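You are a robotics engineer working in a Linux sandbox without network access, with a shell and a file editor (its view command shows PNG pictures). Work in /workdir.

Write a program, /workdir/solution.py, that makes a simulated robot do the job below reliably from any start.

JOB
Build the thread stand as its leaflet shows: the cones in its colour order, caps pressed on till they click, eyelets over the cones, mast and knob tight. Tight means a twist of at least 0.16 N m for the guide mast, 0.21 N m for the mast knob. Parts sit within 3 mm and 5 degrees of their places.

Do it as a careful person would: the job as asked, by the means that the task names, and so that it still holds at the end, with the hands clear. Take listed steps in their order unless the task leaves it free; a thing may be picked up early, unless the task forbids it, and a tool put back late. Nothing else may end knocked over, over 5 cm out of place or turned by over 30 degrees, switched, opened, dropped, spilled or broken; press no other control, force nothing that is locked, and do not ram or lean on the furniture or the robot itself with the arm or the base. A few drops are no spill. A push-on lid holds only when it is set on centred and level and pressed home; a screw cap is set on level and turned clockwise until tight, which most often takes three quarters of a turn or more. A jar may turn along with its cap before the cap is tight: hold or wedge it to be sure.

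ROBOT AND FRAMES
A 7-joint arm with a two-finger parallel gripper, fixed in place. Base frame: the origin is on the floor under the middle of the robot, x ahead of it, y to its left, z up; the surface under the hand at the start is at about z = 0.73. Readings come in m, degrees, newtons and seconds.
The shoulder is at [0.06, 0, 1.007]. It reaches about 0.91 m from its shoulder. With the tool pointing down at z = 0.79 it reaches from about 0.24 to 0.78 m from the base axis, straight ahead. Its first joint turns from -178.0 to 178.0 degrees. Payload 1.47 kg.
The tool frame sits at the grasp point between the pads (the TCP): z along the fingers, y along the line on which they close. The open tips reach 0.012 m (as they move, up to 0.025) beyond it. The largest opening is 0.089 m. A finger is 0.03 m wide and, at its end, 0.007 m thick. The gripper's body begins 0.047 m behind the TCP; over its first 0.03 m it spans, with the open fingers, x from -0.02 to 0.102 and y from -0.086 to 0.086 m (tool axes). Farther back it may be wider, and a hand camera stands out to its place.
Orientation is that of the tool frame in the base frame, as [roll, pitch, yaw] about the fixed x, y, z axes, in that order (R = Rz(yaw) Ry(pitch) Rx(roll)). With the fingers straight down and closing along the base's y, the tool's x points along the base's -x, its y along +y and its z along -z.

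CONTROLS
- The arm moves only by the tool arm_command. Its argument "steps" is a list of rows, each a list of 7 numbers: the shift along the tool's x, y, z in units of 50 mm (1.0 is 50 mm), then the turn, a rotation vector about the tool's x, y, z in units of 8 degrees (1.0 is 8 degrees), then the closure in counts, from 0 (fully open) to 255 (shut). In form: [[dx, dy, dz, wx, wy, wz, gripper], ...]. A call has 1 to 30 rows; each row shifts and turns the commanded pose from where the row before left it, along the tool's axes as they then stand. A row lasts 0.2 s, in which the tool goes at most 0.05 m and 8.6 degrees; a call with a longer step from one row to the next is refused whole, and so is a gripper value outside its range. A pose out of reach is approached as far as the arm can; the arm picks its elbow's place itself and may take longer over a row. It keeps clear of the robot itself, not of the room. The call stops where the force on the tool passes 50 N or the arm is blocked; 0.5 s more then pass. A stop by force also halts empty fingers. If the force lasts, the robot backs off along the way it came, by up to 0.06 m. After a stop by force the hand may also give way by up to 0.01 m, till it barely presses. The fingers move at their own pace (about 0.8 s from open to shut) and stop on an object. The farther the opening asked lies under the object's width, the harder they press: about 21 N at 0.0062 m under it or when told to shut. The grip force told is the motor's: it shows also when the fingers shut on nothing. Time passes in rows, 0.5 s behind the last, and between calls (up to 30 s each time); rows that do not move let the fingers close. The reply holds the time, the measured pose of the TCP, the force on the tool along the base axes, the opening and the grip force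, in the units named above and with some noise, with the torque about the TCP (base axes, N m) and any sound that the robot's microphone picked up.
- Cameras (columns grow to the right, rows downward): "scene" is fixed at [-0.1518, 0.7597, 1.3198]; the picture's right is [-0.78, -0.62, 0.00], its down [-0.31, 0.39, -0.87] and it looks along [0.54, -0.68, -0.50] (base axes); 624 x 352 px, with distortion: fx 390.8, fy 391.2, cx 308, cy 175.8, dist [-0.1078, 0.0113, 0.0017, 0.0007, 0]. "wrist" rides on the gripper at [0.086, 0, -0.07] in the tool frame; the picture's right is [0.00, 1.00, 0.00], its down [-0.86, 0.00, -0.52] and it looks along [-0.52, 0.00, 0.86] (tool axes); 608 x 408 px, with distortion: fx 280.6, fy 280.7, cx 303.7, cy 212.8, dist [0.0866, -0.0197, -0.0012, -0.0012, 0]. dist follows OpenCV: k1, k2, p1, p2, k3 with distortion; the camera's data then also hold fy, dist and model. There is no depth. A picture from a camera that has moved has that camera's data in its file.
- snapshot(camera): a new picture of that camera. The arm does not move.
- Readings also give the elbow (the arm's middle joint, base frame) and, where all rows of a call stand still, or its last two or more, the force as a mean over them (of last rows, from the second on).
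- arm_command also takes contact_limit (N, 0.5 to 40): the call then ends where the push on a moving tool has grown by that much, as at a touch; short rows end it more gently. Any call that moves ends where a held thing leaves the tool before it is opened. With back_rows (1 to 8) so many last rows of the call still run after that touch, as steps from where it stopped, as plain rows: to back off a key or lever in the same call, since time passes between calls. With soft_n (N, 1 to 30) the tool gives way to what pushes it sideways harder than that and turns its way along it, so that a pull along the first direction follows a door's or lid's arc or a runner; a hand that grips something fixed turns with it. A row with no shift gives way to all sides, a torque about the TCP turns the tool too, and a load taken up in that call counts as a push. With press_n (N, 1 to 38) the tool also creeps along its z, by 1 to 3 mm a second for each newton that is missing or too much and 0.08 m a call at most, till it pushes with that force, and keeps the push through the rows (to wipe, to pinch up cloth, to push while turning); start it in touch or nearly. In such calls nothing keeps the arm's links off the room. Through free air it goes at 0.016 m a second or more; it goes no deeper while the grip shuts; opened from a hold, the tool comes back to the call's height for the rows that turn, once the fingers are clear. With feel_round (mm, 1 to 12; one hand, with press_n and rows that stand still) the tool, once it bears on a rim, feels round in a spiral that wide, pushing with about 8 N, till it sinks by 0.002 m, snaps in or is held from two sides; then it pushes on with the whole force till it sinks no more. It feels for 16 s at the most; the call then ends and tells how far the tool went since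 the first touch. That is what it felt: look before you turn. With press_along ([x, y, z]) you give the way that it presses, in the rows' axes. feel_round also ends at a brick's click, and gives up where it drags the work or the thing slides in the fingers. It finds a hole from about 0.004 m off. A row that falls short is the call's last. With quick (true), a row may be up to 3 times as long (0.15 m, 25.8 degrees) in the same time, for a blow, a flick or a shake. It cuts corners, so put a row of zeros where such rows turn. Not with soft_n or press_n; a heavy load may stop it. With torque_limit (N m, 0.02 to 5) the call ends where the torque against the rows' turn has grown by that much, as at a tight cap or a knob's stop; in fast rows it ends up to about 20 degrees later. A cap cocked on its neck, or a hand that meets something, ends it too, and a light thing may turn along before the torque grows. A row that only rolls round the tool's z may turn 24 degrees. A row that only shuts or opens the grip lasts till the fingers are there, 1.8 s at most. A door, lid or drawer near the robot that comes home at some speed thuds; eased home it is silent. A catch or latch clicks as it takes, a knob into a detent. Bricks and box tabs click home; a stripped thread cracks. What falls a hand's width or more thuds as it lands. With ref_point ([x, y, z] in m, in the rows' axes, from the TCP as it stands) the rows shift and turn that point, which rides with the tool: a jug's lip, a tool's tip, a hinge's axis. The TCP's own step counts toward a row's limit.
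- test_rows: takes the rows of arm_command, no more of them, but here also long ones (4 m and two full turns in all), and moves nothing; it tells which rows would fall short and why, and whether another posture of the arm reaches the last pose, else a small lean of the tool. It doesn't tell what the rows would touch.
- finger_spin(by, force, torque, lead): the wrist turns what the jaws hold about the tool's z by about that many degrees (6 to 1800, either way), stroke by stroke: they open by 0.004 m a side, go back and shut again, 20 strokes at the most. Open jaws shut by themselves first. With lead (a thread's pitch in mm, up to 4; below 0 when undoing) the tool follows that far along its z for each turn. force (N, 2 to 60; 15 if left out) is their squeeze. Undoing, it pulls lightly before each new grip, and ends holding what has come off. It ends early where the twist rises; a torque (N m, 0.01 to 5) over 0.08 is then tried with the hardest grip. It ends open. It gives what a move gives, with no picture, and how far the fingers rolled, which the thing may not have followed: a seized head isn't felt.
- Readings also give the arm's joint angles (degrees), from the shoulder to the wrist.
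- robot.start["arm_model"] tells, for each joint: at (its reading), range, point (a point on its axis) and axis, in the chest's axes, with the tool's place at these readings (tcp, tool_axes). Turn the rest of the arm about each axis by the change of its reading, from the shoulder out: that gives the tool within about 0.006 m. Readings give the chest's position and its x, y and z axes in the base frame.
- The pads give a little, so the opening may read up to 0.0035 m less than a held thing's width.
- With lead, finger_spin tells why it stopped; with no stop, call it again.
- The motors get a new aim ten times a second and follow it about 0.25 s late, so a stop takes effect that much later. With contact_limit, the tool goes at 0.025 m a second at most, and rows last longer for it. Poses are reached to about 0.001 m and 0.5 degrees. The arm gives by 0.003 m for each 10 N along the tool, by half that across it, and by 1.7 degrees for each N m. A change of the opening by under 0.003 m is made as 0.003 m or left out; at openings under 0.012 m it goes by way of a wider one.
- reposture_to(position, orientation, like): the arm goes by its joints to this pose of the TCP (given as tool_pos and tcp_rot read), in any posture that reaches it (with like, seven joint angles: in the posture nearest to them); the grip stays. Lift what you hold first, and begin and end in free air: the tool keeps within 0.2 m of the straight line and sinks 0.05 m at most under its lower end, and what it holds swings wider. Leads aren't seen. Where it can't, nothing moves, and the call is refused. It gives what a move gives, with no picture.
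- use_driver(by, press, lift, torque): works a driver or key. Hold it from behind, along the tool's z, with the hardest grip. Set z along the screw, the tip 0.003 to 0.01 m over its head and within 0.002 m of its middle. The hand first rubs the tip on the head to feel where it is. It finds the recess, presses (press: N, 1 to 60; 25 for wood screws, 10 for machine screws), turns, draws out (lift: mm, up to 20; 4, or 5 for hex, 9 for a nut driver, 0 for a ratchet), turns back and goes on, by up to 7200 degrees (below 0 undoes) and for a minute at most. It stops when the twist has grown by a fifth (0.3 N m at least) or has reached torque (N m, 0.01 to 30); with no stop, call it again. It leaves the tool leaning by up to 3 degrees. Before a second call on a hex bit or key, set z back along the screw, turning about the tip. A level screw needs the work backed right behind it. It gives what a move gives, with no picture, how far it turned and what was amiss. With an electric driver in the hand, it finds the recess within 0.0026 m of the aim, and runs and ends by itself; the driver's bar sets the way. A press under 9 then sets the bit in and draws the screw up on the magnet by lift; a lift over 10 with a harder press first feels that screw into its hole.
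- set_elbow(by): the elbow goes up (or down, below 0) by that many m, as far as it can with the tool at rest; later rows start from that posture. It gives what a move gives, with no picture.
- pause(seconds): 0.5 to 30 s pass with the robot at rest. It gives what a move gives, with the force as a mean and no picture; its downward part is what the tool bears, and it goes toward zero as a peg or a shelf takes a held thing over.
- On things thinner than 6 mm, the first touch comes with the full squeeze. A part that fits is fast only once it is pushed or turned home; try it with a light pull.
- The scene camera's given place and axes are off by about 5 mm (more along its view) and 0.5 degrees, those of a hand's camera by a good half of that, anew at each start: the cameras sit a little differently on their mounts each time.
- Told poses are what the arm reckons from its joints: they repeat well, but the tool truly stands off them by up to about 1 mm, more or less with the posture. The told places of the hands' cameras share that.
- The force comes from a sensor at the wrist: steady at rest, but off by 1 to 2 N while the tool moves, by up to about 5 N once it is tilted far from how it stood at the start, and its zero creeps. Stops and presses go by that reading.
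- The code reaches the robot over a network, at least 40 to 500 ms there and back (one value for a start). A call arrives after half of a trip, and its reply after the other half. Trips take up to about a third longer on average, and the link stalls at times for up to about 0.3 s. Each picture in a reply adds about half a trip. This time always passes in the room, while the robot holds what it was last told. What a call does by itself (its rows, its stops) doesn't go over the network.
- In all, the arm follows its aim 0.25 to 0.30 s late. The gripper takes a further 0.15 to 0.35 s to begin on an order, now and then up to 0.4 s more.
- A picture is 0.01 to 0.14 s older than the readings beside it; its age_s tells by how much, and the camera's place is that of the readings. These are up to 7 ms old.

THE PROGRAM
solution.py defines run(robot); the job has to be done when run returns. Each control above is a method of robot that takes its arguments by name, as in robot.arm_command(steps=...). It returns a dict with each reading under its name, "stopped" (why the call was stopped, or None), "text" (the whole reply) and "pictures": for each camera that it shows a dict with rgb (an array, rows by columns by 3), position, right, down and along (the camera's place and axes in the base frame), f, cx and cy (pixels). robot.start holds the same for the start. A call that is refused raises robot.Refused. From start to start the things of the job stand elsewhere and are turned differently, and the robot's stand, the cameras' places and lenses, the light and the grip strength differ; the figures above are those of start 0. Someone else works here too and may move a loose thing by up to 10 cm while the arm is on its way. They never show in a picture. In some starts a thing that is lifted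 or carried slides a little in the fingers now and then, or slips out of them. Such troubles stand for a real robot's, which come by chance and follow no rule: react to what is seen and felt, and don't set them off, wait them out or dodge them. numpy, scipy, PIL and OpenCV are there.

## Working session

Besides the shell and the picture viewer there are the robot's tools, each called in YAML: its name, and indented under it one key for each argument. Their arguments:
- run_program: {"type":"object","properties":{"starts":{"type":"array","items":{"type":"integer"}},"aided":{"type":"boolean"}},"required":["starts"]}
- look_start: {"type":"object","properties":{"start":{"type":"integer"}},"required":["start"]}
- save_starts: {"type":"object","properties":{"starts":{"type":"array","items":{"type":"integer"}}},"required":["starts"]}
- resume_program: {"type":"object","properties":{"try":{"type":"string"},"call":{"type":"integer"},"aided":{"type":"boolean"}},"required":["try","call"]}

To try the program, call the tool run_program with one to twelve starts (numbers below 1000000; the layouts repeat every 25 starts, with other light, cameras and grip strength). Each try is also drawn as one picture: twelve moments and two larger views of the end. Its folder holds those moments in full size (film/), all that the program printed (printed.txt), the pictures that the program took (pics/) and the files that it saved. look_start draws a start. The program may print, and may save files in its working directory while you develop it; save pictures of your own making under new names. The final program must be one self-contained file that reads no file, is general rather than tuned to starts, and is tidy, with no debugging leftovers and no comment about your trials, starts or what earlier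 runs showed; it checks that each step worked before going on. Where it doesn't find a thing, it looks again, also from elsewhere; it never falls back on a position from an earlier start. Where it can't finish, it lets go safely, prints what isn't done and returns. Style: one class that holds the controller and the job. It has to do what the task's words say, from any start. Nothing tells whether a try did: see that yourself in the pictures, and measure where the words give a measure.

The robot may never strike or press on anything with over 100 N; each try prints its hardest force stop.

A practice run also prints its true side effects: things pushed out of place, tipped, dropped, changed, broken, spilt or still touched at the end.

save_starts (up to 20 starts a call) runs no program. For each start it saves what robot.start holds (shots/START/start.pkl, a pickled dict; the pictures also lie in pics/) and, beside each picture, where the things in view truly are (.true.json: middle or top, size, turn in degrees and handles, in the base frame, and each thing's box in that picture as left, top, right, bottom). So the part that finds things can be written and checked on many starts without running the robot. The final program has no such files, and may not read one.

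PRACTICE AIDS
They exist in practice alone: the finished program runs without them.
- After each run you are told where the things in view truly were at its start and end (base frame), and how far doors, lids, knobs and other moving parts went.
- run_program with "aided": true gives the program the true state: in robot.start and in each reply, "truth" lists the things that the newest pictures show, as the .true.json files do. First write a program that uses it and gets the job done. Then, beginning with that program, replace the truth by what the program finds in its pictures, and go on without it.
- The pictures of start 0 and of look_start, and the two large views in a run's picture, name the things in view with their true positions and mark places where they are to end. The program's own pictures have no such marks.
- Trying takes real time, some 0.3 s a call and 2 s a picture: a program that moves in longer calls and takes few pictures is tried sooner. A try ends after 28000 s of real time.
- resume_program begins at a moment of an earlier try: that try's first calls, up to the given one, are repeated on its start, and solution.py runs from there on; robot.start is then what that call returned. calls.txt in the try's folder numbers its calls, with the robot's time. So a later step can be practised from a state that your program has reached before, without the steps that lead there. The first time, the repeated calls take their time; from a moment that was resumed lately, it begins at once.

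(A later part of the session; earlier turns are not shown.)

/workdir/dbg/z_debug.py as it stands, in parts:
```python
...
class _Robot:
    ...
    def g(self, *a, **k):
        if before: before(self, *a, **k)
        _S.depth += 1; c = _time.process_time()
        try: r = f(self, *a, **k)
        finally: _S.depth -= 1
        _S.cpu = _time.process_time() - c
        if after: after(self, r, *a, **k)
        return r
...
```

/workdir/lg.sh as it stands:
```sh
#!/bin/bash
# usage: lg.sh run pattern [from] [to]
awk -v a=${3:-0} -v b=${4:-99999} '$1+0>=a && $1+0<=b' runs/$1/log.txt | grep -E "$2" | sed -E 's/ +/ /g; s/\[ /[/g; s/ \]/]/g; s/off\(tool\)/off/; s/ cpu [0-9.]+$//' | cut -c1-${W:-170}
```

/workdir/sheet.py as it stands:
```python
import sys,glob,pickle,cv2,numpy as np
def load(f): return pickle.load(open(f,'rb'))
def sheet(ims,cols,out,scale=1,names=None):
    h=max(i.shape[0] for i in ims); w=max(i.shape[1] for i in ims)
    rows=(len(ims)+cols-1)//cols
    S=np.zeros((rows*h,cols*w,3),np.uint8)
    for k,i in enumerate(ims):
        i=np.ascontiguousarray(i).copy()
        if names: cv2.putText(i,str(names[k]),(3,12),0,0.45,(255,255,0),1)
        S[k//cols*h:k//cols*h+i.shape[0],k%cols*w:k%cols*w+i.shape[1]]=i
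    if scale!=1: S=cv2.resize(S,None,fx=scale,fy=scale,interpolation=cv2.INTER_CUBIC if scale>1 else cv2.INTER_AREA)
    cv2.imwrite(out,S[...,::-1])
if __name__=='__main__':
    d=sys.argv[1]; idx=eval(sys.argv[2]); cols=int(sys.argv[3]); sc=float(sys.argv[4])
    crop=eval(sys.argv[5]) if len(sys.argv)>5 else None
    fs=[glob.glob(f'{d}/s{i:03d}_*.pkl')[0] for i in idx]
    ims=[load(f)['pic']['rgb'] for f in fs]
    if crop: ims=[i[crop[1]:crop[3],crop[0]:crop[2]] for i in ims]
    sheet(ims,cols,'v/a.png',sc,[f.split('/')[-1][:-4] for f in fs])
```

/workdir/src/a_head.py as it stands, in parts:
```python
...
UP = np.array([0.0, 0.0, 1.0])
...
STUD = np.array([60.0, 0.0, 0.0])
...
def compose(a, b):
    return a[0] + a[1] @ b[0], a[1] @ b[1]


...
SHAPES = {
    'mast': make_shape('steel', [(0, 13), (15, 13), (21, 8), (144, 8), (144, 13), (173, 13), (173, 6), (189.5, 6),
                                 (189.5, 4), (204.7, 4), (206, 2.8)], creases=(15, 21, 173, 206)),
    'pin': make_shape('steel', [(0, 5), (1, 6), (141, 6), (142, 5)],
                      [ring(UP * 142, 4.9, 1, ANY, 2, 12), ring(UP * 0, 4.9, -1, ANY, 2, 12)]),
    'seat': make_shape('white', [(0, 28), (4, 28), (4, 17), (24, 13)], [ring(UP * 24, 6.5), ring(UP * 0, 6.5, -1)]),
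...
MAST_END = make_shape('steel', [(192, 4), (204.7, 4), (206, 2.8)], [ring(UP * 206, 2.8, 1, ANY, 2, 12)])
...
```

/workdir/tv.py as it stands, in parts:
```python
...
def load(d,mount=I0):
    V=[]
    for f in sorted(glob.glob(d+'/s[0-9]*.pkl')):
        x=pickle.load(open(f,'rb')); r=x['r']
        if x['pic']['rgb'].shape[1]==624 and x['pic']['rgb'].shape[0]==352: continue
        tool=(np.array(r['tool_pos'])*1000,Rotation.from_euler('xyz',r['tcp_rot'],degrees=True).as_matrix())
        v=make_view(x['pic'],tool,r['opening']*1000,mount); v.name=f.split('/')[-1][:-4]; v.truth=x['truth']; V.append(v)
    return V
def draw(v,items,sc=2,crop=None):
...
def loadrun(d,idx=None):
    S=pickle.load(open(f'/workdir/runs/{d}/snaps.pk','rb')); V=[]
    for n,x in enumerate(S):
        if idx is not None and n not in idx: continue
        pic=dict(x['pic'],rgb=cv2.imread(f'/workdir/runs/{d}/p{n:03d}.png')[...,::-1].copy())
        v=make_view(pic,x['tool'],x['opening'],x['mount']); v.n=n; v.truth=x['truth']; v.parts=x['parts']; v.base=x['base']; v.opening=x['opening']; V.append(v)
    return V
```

```bash
cd /workdir && t=$(grep "STEP knob" runs/013_start8/log.txt | awk '{print $1}'); W=140 ./lg.sh 013_start8 " \. |peck" $t | tail -16;  t=$(grep "STEP knob" runs/013_start11/log.txt | awk '{print $1}'); W=140 ./lg.sh 013_start11 " \. |peck" $t | tail -14; echo; W=150 ./lg.sh 013_start2 "." 300 | head -50
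```

```text
1093 c660 . 4r [601.9 99.4 998.5] F [0.3 -0.7 1.3] Tz 0.01 o29.2 stopped in row 3: TOUCH
1093 c660 peck knob miss off 0.16 0.38 over rim -1.8
1099 c666 . 8r [606.3 100.3 1005.8] F [0.7 -0.3 0.2] Tz 0.0 o29.2
1101 c667 . 5r [606.2 100. 998.2] F [0.7 -0.5 0.9] Tz 0.01 o29.2
1102 c668 . 4r [607.5 100.2 992.7] F [5.4 0.3 -0.3] Tz 0.01 o29.2 stopped in row 3: TOUCH
1102 c668 peck knob ON off -1.17 0.17 over rim -7.7
1105 c669 . 11r [607.3 100.3 992.2] F [3.8 0.8 -0.3] Tz 0.03 o29.2
1114 c674 . 11r [607.7 100.7 991.] F [0.8 2.4 0.5] Tz 0.02 o29.6
1123 c679 . 11r [607.3 100.7 989.8] F [1.1 -0.2 0.7] Tz 0.0 o30.0
1132 c684 . 11r [607.5 100.5 989.1] F [0. 0.3 2.8] Tz -0.01 o30.0
1141 c689 . 11r [607.9 101.1 987.8] F [0.2 2.8 0.5] Tz 0.01 o29.6
1150 c694 . 11r [607.7 101. 987.1] F [0.9 1.8 2.1] Tz 0.04 o29.2
1160 c699 . 11r [607.5 100.7 985.6] F [0.5 2.2 0.6] Tz 0.04 o29.2
1168 c704 . 11r [607.8 100.9 984.5] F [1.2 1.9 0.6] Tz -0.02 o29.6
1176 c709 . 11r [607.4 99.7 983.8] F [0.8 -0.6 0.4] Tz -0.05 o30.0 stopped in row 4: the torque grew by the amount asked
1190 c710 . finger_spin [607.9 101.1 983.3] F [0.9 -0.6 0.5] Tz 0.01 o45.1 fingers rolled: 22.0 strokes: 2 stopped: the twist at the wrist r
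1284 c755 peck knob miss off -0.78 -0.56 over rim -2.6
1286 c757 . 2r [462.5 465.8 999.] F [-0.7 0.8 1.6] Tz 0.01 o30.0
1288 c758 . 4r [463.6 464.7 993.5] F [2.4 0.6 0.1] Tz 0.01 o30.0 stopped in row 3: TOUCH
1288 c758 peck knob ON off -1.22 -1.20 over rim -7.2
1291 c759 . 11r [464.3 464.6 992.7] F [2.2 -1.9 0.2] Tz 0.05 o30.0
1301 c764 . 11r [464.7 465. 991.5] F [-1.2 3.2 -0.5] Tz 0.02 o30.0
1312 c769 . 11r [464.4 464.5 990.7] F [1.1 -2.3 -0.3] Tz 0.04 o29.7
1322 c774 . 11r [464.6 465. 989.5] F [-0.8 1. -0.2] Tz 0.01 o29.1
1332 c779 . 11r [464.5 465.3 988.7] F [-0.2 0.9 1.9] Tz 0.03 o29.1
1343 c784 . 11r [464.8 464.9 987.] F [-2.2 0.4 -0.5] Tz 0.04 o29.7
1353 c789 . 11r [464.3 464.6 985.8] F [-0.3 0.9 -0.5] Tz -0.01 o30.0
1364 c794 . 11r [464.3 464.6 985.3] F [1.6 -2.1 0.1] Tz -0.02 o29.7
1373 c799 . 11r [464.1 464.8 984.7] F [0.1 1.3 -0.4] Tz -0.03 o29.1 stopped in row 4: the torque grew by the amount asked
1386 c800 . finger_spin [464.2 465.1 984.7] F [0.2 0.2 -0.6] Tz 0.01 o44.0 fingers rolled: 11.0 strokes: 2 stopped: the twist at the wrist r

 301 c160 . 3r [567.6 36.3 890.3] F [0.1 0.7 -0.6] Tz 0.03 o12.0
 302 c161 . 6r [567.7 36.4 881.5] F [0.5 0.3 0.] Tz 0.02 o12.0 stopped in row 5: TOUCH
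 302 c161 peck pin miss off -0.04 0.03 over rim -11.5
 302 c162 snap 31 [567.7 36.4 881.5] wrist 176 J [2 26 1 94 1 77 4]
 302 c162 hold pin moved [-8.3 -0.2 4.5] [-0.1 -2.4 0.] [540.4 37.3 822.9] err [-19.6 0.3 -10.1] tilt 2.3/19 q0.93 sh0.69
 302 c162 peck pin miss off -8.88 -0.21 over rim -13.2
 307 c165 . 5r [577.2 36.4 892.3] F [0.2 0.2 -0.6] Tz 0.0 o12.0
 309 c166 . 6r [578.1 36.2 876.1] F [0.8 0.3 -0.1] Tz 0.02 o12.0 stopped in row 6: TOUCH
 309 c166 peck pin ON off 1.25 -0.02 over rim -18.7
 312 c169 snap 32 [577. 36.3 921.3] wrist 176 J [2 26 1 88 1 84 4]
 312 c169 sits pin False [546.8 36.9 816.2] tilt 0.0 q0.25
 317 c172 snap 33 [549.4 48.3 952.5] wrist 74 J [13 5 -8 114 1 61 106]
 322 c174 snap 34 [534.9 36. 953.4] wrist 180 J [9 2 -5 117 0 61 0]
 322 c174 sits pin False [546.8 36.9 816.2] tilt 0.0 q0.33
 322 c174 PRINT Trying again, as the pin does not sit at its place.
 325 c176 . 5r [534.3 36. 993.6] F [-0.4 0.1 -0.1] Tz -0.01 o88.3
 325 c176 RECOVER pin [546.8 36.9 745.2]
 329 c178 snap 35 [542.2 7.9 990.2] wrist 78 J [8 2 -7 111 0 67 102]
 333 c180 snap 36 [575.6 39.9 990.8] wrist 180 J [6 8 -1 103 0 69 0]
 338 c182 snap 37 [537.4 64.3 990.2] wrist 282 J [4 1 4 112 0 67 -101]
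 338 c182 locate
 338 c182 red [476.4 437. 792.3] err [-0.6 1. 1.3] tilt 0.1/0 q1.00
 338 c182 yellow [609.6 521.3 791.7] err [-0.4 1.3 0.7] tilt 0.1/0 q0.32
 338 c182 blue [609.5 426.2 792.5] err [-0.5 1.2 1.5] tilt 0.1/0 q0.95
 338 c182 green [514.4 516.1 791.8] err [-0.6 1.1 0.8] tilt 0.0/0 q0.49
 338 c182 cap [402. 547.5 748.3] err [-1. 1.5 0.3] tilt 5.4/0 q0.92
 338 c182 cap [404. 469.5 748.2] err [-1. 1.5 0.2] tilt 4.9/0 q1.00
 338 c182 cap [350.6 473.6 747.9] err [-1.4 1.6 -0.1] tilt 1.3/0 q0.00
 338 c182 cap [339.1 376.9 747.4] tilt 10.9 q0.92
 338 c182 knob [708.2 -197.3 746.] tilt 88.9 q0.64
 338 c182 guide [407.2 150.9 761.6] err [0.2 0.9 0.6] tilt 0.3/0 q0.87
 338 c182 seat [436.9 -121.2 753.3] err [-0.1 0.8 2.3] tilt 1.3/0 q1.00
 338 c182 seat [550.8 -131.2 752.9] err [-0.2 0.8 1.9] tilt 1.4/0 q1.00
 338 c182 seat [382.4 -212.8 752.1] err [-0.6 0.2 1.1] tilt 0.6/0 q0.98
 338 c182 seat [562.3 -289. 747.6] err [-0.7 -1. 0.6] tilt 8.1/12 q0.94
 338 c182 pin [651.3 34.4 761.3] err [0.3 0.4 1.3] tilt 110.2/111 q0.92
 343 c185 snap 38 [650. 37.5 938.] wrist 285 J [2 25 3 89 -1 66 -104]
 347 c187 snap 39 [654. 34.4 936.3] wrist 180 J [14 26 -14 88 7 67 -5]
 347 c187 examine pin True [38, 39] [651.3 34.4 761.7] err [0.3 0.4 1.7] tilt 111.7/111 q0.97
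 347 c187 plan pin none
 352 c189 snap 40 [650.1 36.6 938.2] wrist 285 J [1 25 3 89 -1 66 -104]
 356 c191 snap 41 [653.8 34.2 936.4] wrist 180 J [14 26 -14 88 7 67 -4]
 356 c191 examine pin True [40, 41] [651.2 34.2 761.8] err [0.2 0.2 1.8] tilt 111.6/111 q0.96
 356 c191 plan pin none
 361 c193 snap 42 [650.5 36.8 938.] wrist 285 J [1 25 3 89 -2 66 -104]
 365 c195 snap 43 [653.6 34.4 937.9] wrist 180 J [15 26 -14 88 7 67 -4]
 365 c195 examine pin True [42, 43] [651.2 34.2 761.4] err [0.2 0.2 1.4] tilt 111.6/111 q0.96
 365 c195 plan pin none
 370 c197 snap 44 [650. 36.5 936.3] wrist 285 J [1 25 3 89 -1 66 -104]
 374 c199 snap 45 [654.1 34.3 936.4] wrist 180 J [15 26 -15 88 7 67 -4]
```

```bash
cd /workdir && W=150 ./lg.sh 013_start2 "." 270 301; cat > t24.py <<'E'
from tv import *
ims=[]
for v in loadrun('013_start2',(29,30,31)):
    p=[x[1] for x in v.parts if x[2]][0]
    ims.append(draw(v,[(SHAPES['pin'],p)],2)[150:,450:770])
for d in ('013_start0','013_start5','013_start8'):
    S=pickle.load(open(f'runs/{d}/snaps.pk','rb'))
    n=[i for i,x in enumerate(S) if any(a=='knob' and h for a,p,h in x['parts']) and x['tool'][0][2]>1000][0]
    v=loadrun(d,[n])[0]; g=compose(v.base,(STUD,np.eye(3)))
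    ims.append(draw(v,[(MAST_END,g)],4,(g[0]+UP*206,333))[:,173:-173])
sheet(ims,6,'v/a.png')
E
python3 t24.py
```

```text
 270 c139 snap 25 [547. 88.4 951.2] wrist 78 J [4 4 0 116 18 60 87]
 275 c141 snap 26 [534.5 110.8 953.3] wrist 180 J [7 4 6 114 -1 62 0]
 275 c141 sits pin True [546.8 112.9 816.2] err [-0.2 0.9 1.2] tilt 0.0/0 q0.83
 275 c141 === STEP pin [0. -114. 0.] real 513
 275 c141 plan pin cost 0.1 pick [586.1 -18.8 855.2 176.7 0.1 0.2] place [488.2 4.3 864.7 175.7 -0. 0.] lift 0.0 lean 0 open 29
 279 c144 snap 27 [614.9 -188.1 910.4] wrist 176 J [-12 25 -9 93 4 62 1]
 279 c144 examine pin True [27] [608. -185.3 811.2] err [-7. 3.7 1.2] tilt 0.0/0 q0.71
 279 c144 plan pin cost 0.0 pick [578.5 -18.7 859.7 175.9 0. 0.] place [488.2 4.3 864.7 175.7 -0. 0.] lift 0.0 lean 0 open 29
 284 c146 . 12r [608.1 -185.7 859.3] F [0. -0.1 -0.1] Tz 0.0 o28.8
 286 c148 took pin o12.0 grasp [-0.1 -0. 118.8]
 290 c151 snap 28 [547.1 36.8 925.1] wrist 175 J [3 6 1 117 0 57 5]
 290 c151 hold pin moved [12.7 0.2 5.7] [-0.1 9.5 0.] [548.1 36.7 870.6] err [-7.9 -0.3 -5.4] tilt 9.7/0 q0.86 sh0.66
 290 c151 aim [546.8 36.8 745.2] off 0.00 0.11
 292 c152 . 6r [555.8 36.4 904.1] F [0.1 0.3 -0.5] Tz 0.0 o12.0
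 292 c153 snap 29 [555.8 36.4 904.1] wrist 176 J [3 16 1 105 0 68 3]
 292 c153 hold pin moved [6.2 -0.1 3.7] [-0.1 8.1 0.] [542.7 36.6 845.] err [-13.3 -0.4 -9.] tilt 7.9/9 q0.89 sh0.68
 294 c154 . 4r [568.1 36.8 899.1] F [0.5 0.2 -0.6] Tz 0.01 o12.0
 296 c155 . 5r [567.8 37. 890.5] F [0.4 0.4 -0.5] Tz 0.02 o12.0
 297 c156 . 6r [568.7 37.2 881.1] F [0.7 0.4 0.5] Tz 0.02 o12.0 stopped in row 5: TOUCH
 297 c156 peck pin miss off 0.92 -0.77 over rim -11.9
 297 c157 snap 30 [568.7 37.2 881.1] wrist 176 J [2 26 1 94 1 77 4]
 297 c157 hold pin moved [-0. -0. -0.] [-0.1 -0. 0.] [547.7 37.7 824.3] err [-13.3 0.7 -7.7] tilt 0.1/18 q0.83 sh0.60
 297 c157 peck pin miss off 0.91 -0.77 over rim -11.9
 301 c160 . 3r [567.6 36.3 890.3] F [0.1 0.7 -0.6] Tz 0.03 o12.0
```

View /workdir/v/a.png

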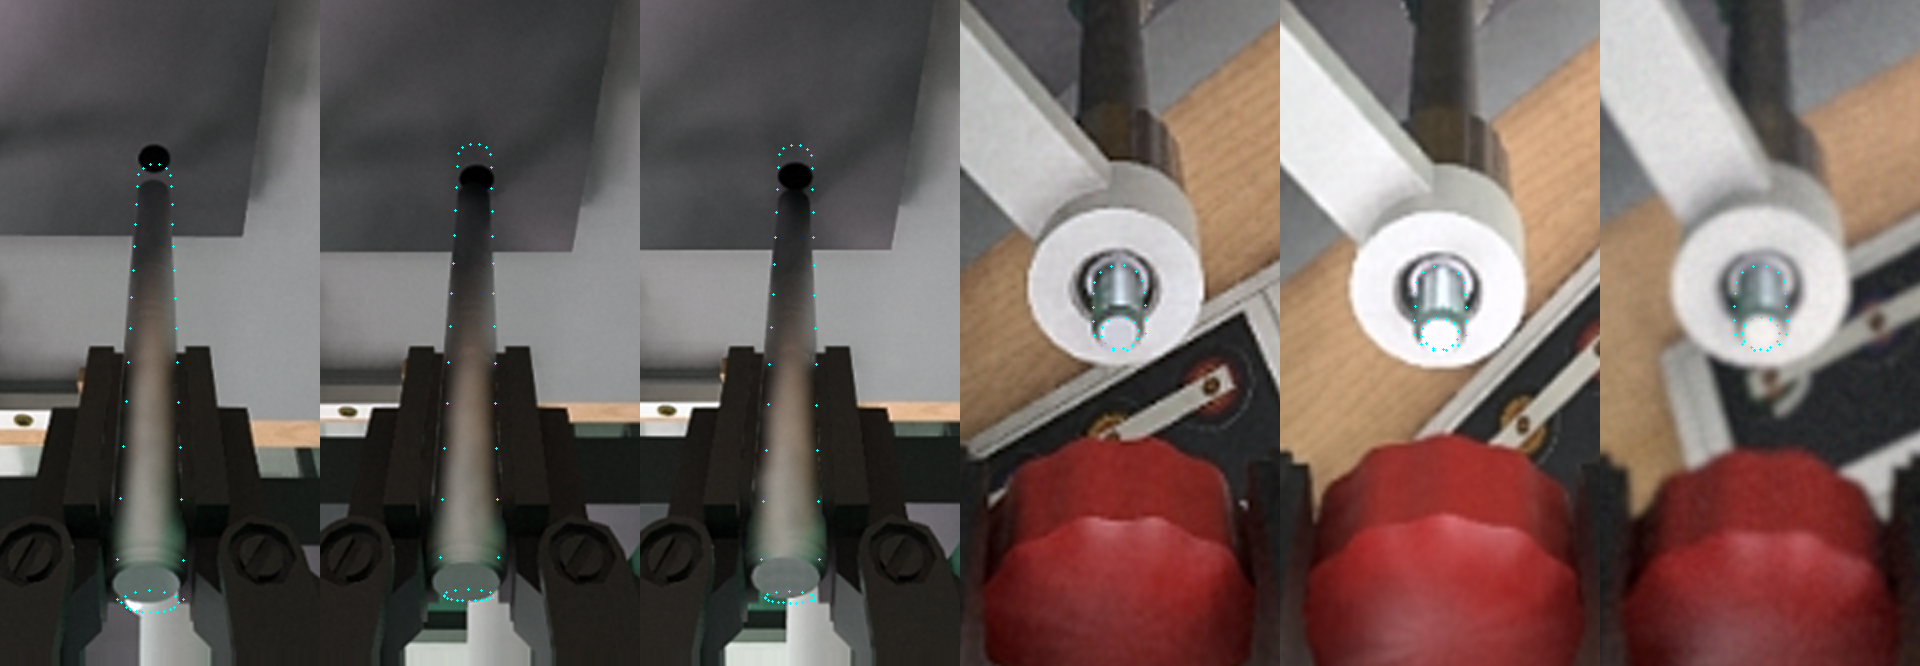

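```bash
cd /workdir; ls; wc -l src/*.py dbg/*.py; cat src/a_head.py
```

```text
__pycache__
cal0.py
dbg
dev.py
lg.sh
m0.npy
meas.py
mk.sh
mounts.pk
pics
runs
sheet.py
shots
solution.py
src
start0
t1.py
t10.py
t11.py
t12.py
t13.py
t2.py
t20.py
t21.py
t22.py
t23.py
t24.py
t25.py
t3.py
t4.py
t5.py
t6.py
t7.py
t8.py
t9.py
top.log
tv.py
v
vis.py
  216 src/a_head.py
  469 src/b_vision.py
   99 src/c_arm.py
  699 src/d_job.py
   94 dbg/z_debug.py
 1577 total
"""Builds the thread stand as its leaflet shows.

Lengths are in mm, angles in degrees and forces in N. A pose is a pair (position, rotation matrix).
Parts are found by matching the outlines of their known shapes to pictures of the wrist camera.
"""
from types import SimpleNamespace as Record

import cv2
import numpy as np
from scipy.spatial.transform import Rotation

UP = np.array([0.0, 0.0, 1.0])
TOOL_DOWN = np.diag([-1.0, 1.0, -1.0])

CAMERA = np.array([86.0, 0.0, -70.0])
SHOULDER = np.array([60.0, 0.0, 0.0])

TABLE_Z = 730.0
MAT_THICKNESS = 9.0
BASE_THICKNESS = 25.0
HOLES = [np.array([0.0, y, 0.0]) for y in (114, 38, -38, -114)]
STUD = np.array([60.0, 0.0, 0.0])
COLOURS = ('red', 'yellow', 'blue', 'green')

# Hue of each paint as (log R/G, log G/B), and the saturation below which a pixel is not that paint.
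HUES = {'red': (1.0, 0.02, 0.08), 'yellow': (0.27, 0.96, 0.28), 'blue': (-0.42, -0.91, 0.05),
        'green': (-0.82, 0.57, 0.06), 'orange': (0.73, 0.68, 0.27)}

# What a mark looks like, going outward: paint ends, paint begins, a dark hole ends, anything changes, nothing does.
PAINT, INLAY, HOLE, ANY, PLAIN = range(5)
# The edges of a turned body: a rim or a wall against the background, or a crease between two faces.
RIM, WALL, CREASE = range(3)


# ---------------------------------------------------------------- geometry

def unit(v):
    return v / np.maximum(np.linalg.norm(v, axis=-1, keepdims=True), 1e-9)


def turned(vector):
    """Rotation matrix (or matrices) of a rotation vector in degrees."""
    return Rotation.from_rotvec(vector, degrees=True).as_matrix()


def angle_between(a, b):
    return np.degrees(np.arccos(np.clip(np.sum(unit(a) * unit(b), -1), -1, 1)))


def heading(v):
    return np.degrees(np.arctan2(v[..., 1], v[..., 0]))


def compose(a, b):
    return a[0] + a[1] @ b[0], a[1] @ b[1]


def inverse(a):
    return -a[1].T @ a[0], a[1].T


def placed(pose, points):
    return pose[0] + np.asarray(points, float) @ pose[1].T


def lifted(pose, height):
    return pose[0] + np.multiply.outer(height, UP), pose[1]


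def spun(pose, angles):
    """A pose turned about its own z axis by each of these angles."""
    return np.tile(pose[0], (len(angles), 1)), pose[1] @ turned(np.multiply.outer(angles, UP))


def rotation_vector(rotation):
    return Rotation.from_matrix(rotation).as_rotvec(degrees=True)


def wrapped(angle):
    return (angle + 180) % 360 - 180


def box_points(low, high, step):
    """Points on the surface of a box."""
    axes = [np.linspace(a, b, int(np.ceil(abs(b - a) / step)) + 1) for a, b in zip(low, high)]
    grid = np.stack(np.meshgrid(*axes), -1).reshape(-1, 3)
    return grid[((grid == low) | (grid == high)).any(1)]


# ---------------------------------------------------------------- shapes

def ring(centre, radius, face=1, kind=HOLE, weight=2.0, count=16):
    """Edge marks (point, tangent, outward, facing, length, kind) round a circle that faces up or down."""
    t = np.arange(count) * 2 * np.pi / count
    out = np.c_[np.cos(t), np.sin(t), 0 * t]
    rest = np.tile([0, 0, face, weight * 2 * np.pi * radius / count, kind], (count, 1))
    return np.c_[centre + radius * out, np.cross(UP, out), out, rest]


def border(corners, kind, count, weight=1.0):
    """Edge marks along a flat polygon whose corners run counter-clockwise."""
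    corners = np.array(corners, float)
    face = unit(np.cross(corners[1] - corners[0], corners[2] - corners[1]))
    marks = []
    for a, b in zip(corners, np.roll(corners, -1, 0)):
        rest = np.r_[unit(b - a), np.cross(unit(b - a), face), face, weight * np.linalg.norm(b - a) / count, kind]
        marks += [np.r_[a + (b - a) * (k + 0.5) / count, rest] for k in range(count)]
    return np.array(marks)


def lathe_samples(profile, creases):
    """Places where a turned body can show an edge, as rows of z, radius, angle (or the side, on a wall), the
    sort of edge, length, and the normals (radial, axial) of the faces below and above."""
    rows = []
    line = np.array([(profile[0][0], 0), *profile, (profile[-1][0], 0)], float)
    along = np.diff(line, axis=0)
    normals = unit(along * [1, -1])
    for (z, r), below, above, (dz, dr) in zip(line[1:-1], normals, normals[1:], along[1:]):
        sorts = [RIM] * bool(below[0] * above[1] - below[1] * above[0] > 0.15) + [CREASE] * (z in creases)
        count = 2 * int(np.clip(r, 6, 14))
        rows += [(z, r, (k + 0.5) * 2 * np.pi / count, sort, 2 * np.pi * r / count, *below, *above)
                 for k in range(count) for sort in sorts]
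        count = int(np.sqrt(dz) + 0.3) if dz > 4 else 0
        rows += [(z + dz * (k + 0.5) / count, r + dr * (k + 0.5) / count, side, WALL, dz / count, *above, *above)
                 for k in range(count) for side in (-1, 1)]
    return np.array(rows)


def lathe_points(profile, step):
    points = []
    line = np.array([(profile[0][0], 0), *profile, (profile[-1][0], 0)], float)
    for a, b in zip(line, line[1:]):
        for z, r in np.linspace(a, b, int(np.linalg.norm(b - a) / step) + 2):
            t = np.linspace(0, 2 * np.pi, int(2 * np.pi * r / step) + 3)[1:]
            points.append(np.c_[r * np.cos(t), r * np.sin(t), z + 0 * t])
    return np.vstack(points)


def make_shape(paint, profile=None, marks=(), boxes=(), solid=None, fuzz=0.0, creases=()):
    """A rigid thing: a turned body about its z axis, further edge marks, and boxes that take up room."""
    solid = solid or profile
    dense, sparse = (np.vstack([lathe_points(solid, step) if solid else np.zeros((0, 3))] +
                               [box_points(low, high, step) for low, high in boxes]) for step in (1.4, 6))
    length = solid[-1][0] if solid else 0.0
    return Record(paint=paint, profile=profile, samples=lathe_samples(profile, creases) if profile else None,
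                  marks=np.vstack([np.zeros((0, 14)), *marks]), dense=dense, sparse=sparse, length=length,
                  middle=UP * length / 2, radius=max(r for _, r in solid) if solid else 0.0, fuzz=fuzz)


def rectangle(x0, x1, y, z=0.0):
    return [(x0, -y, z), (x1, -y, z), (x1, y, z), (x0, y, z)]


def cone_shape(colour):
    return make_shape(colour, [(6, 24), (9.5, 27.2), (92.5, 19.2), (96, 16.5)],
                      [ring(UP * 104, 6.7), ring(UP * 3, 20, -1, INLAY, 0.5)],
                      solid=[(0, 20), (9.5, 27.2), (92.5, 19.2), (96, 16.5), (96, 11), (104, 11)], fuzz=3.0)


SHAPES = {
    'mast': make_shape('steel', [(0, 13), (15, 13), (21, 8), (144, 8), (144, 13), (173, 13), (173, 6), (189.5, 6),
                                 (189.5, 4), (204.7, 4), (206, 2.8)], creases=(15, 21, 173, 206)),
    'pin': make_shape('steel', [(0, 5), (1, 6), (141, 6), (142, 5)],
                      [ring(UP * 142, 4.9, 1, ANY, 2, 12), ring(UP * 0, 4.9, -1, ANY, 2, 12)]),
    'seat': make_shape('white', [(0, 28), (4, 28), (4, 17), (24, 13)], [ring(UP * 24, 6.5), ring(UP * 0, 6.5, -1)]),
    'cap': make_shape('orange', [(0, 13.9), (15.2, 13.9), (18, 11.1)],
                      [ring(UP * 0, 6, -1), ring(UP * 0, 13.9, -1, ANY, 0.4), ring(UP * 15.2, 13.9, 1, ANY, 0.4),
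                       ring(UP * 18, 6, 1, PLAIN, 1, 8)]),
    'knob': make_shape('red', [(6, 15), (19.5, 15), (22, 9.5)],
                       [ring(UP * 3, 10, -1, INLAY, 1), ring(UP * 19.5, 15, 1, ANY, 0.4), ring(UP * 21, 9, 1, PLAIN, 1, 8)],
                       solid=[(0, 10), (6, 10), (6, 15), (19.5, 15), (22, 9.5)]),
    'guide': make_shape('white', [(0, 14), (20, 14)],
                        [ring(UP * 20, 6.3), *(ring(hole + [-60, 0, 13], 5.75, 1, INLAY, 1, 12) for hole in HOLES),
                         border(rectangle(-69, -51, 128.3, 12.4), PAINT, 8, 0.2)],
                        [((-69, -128, 0), (-51, 128, 13)), ((-51, -8, 0), (-12, 8, 13))]),
    **{colour: cone_shape(colour) for colour in COLOURS}}
BASE = make_shape('steel', marks=[ring(hole, 6.1, count=24) for hole in HOLES])
PLATE = make_shape('steel', marks=[border(rectangle(-38, 78, 152), ANY, 12)], boxes=[((-38, -152, -1), (78, 152, 0))])
MAT_EDGE = make_shape('grey', marks=[border(rectangle(-1, 0, 125), PAINT, 40)[40:80]])

PIN_END = make_shape('steel', [(118, 6), (141, 6), (142, 5)], [ring(UP * 142, 4.9, 1, ANY, 2, 12)])
MAST_END = make_shape('steel', [(192, 4), (204.7, 4), (206, 2.8)], [ring(UP * 206, 2.8, 1, ANY, 2, 12)])

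# The leaflet leans back from its lower edge. Its picture of the finished stand shows the cones in this patch.
LEAFLET_CONES = np.array([(0.491 * up, y, 0.871 * up + 3) for up in range(26, 58) for y in range(40, 166)])
LEAFLET = make_shape('white', marks=[border([(0, 212, 3), (0, -212, 3), (147, -212, 264), (147, 212, 264)], PAINT, 16)],
                     boxes=[((x, -214, 1.78 * x + 12), (x + 3, 214, 1.78 * x + 13)) for x in range(-2, 147, 3)] +
                     [((147, -214, 274), (220, 214, 275))])

# What the parts stand in or lie on at first, from the mat up.
GUIDE_REST = 12.0
STANDS = {'pin': box_points((-24, -24, 24), (24, 24, 25), 1.4), 'mast': box_points((-23, -23, 15), (23, 23, 16), 1.4),
          'guide': np.vstack([box_points((x0, y - w, 0), (x1, y + w, GUIDE_REST), 1.4)
                              for x0, x1, y, w in ((-19, 19, 0, 20), (-80, -40, 75, 5), (-80, -40, -75, 5))])}


def handling(point, width, bite, leans, rim, entered, home, hover=40, guide_in=0):
    """How a part is held: the point between the pads, the width there, how far the fingertips reach past it and
    how far the hand may lean. How it is fitted, as heights of its foot over the base: where it meets its
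    counterpart, where it is surely on, and where it ends."""
    return Record(point=np.array(point, float), width=width, bite=bite, leans=leans, rim=rim, entered=entered, home=home,
                  hover=hover, guide_in=guide_in)


SLIGHT_LEANS = (0, -10, 10, -20, -30)
STEEP_LEANS = SLIGHT_LEANS + (-40, -50, -60)
HANDLING = {
    'mast': handling((0, 0, 158), 26, 15, (0,), rim=12, entered=7.5, home=0),
    'pin': handling((0, 0, 119), 12, 23, STEEP_LEANS, rim=0, entered=-16, home=-20),
    'seat': handling((0, 0, 16), 32, 10, SLIGHT_LEANS, rim=122, entered=90, home=0, hover=70),
    **dict.fromkeys(COLOURS, handling((0, 0, 86), 42, 12, STEEP_LEANS, rim=122, entered=9, home=4, hover=25)),
    'cap': handling((0, 0, 10), 28, 8, SLIGHT_LEANS, rim=122, entered=115, home=110),
    'guide': handling((-30.5, 0, 7), 16, 5, (0, -10, 10), rim=190, entered=177, home=173, hover=50, guide_in=16),
    'knob': handling((0, 0, 14), 30, 7.5, (0,), rim=206, entered=202.5, home=193)}
THREAD_PITCH = 1.25
TIGHT = {'mast': 0.25, 'knob': 0.32}
```

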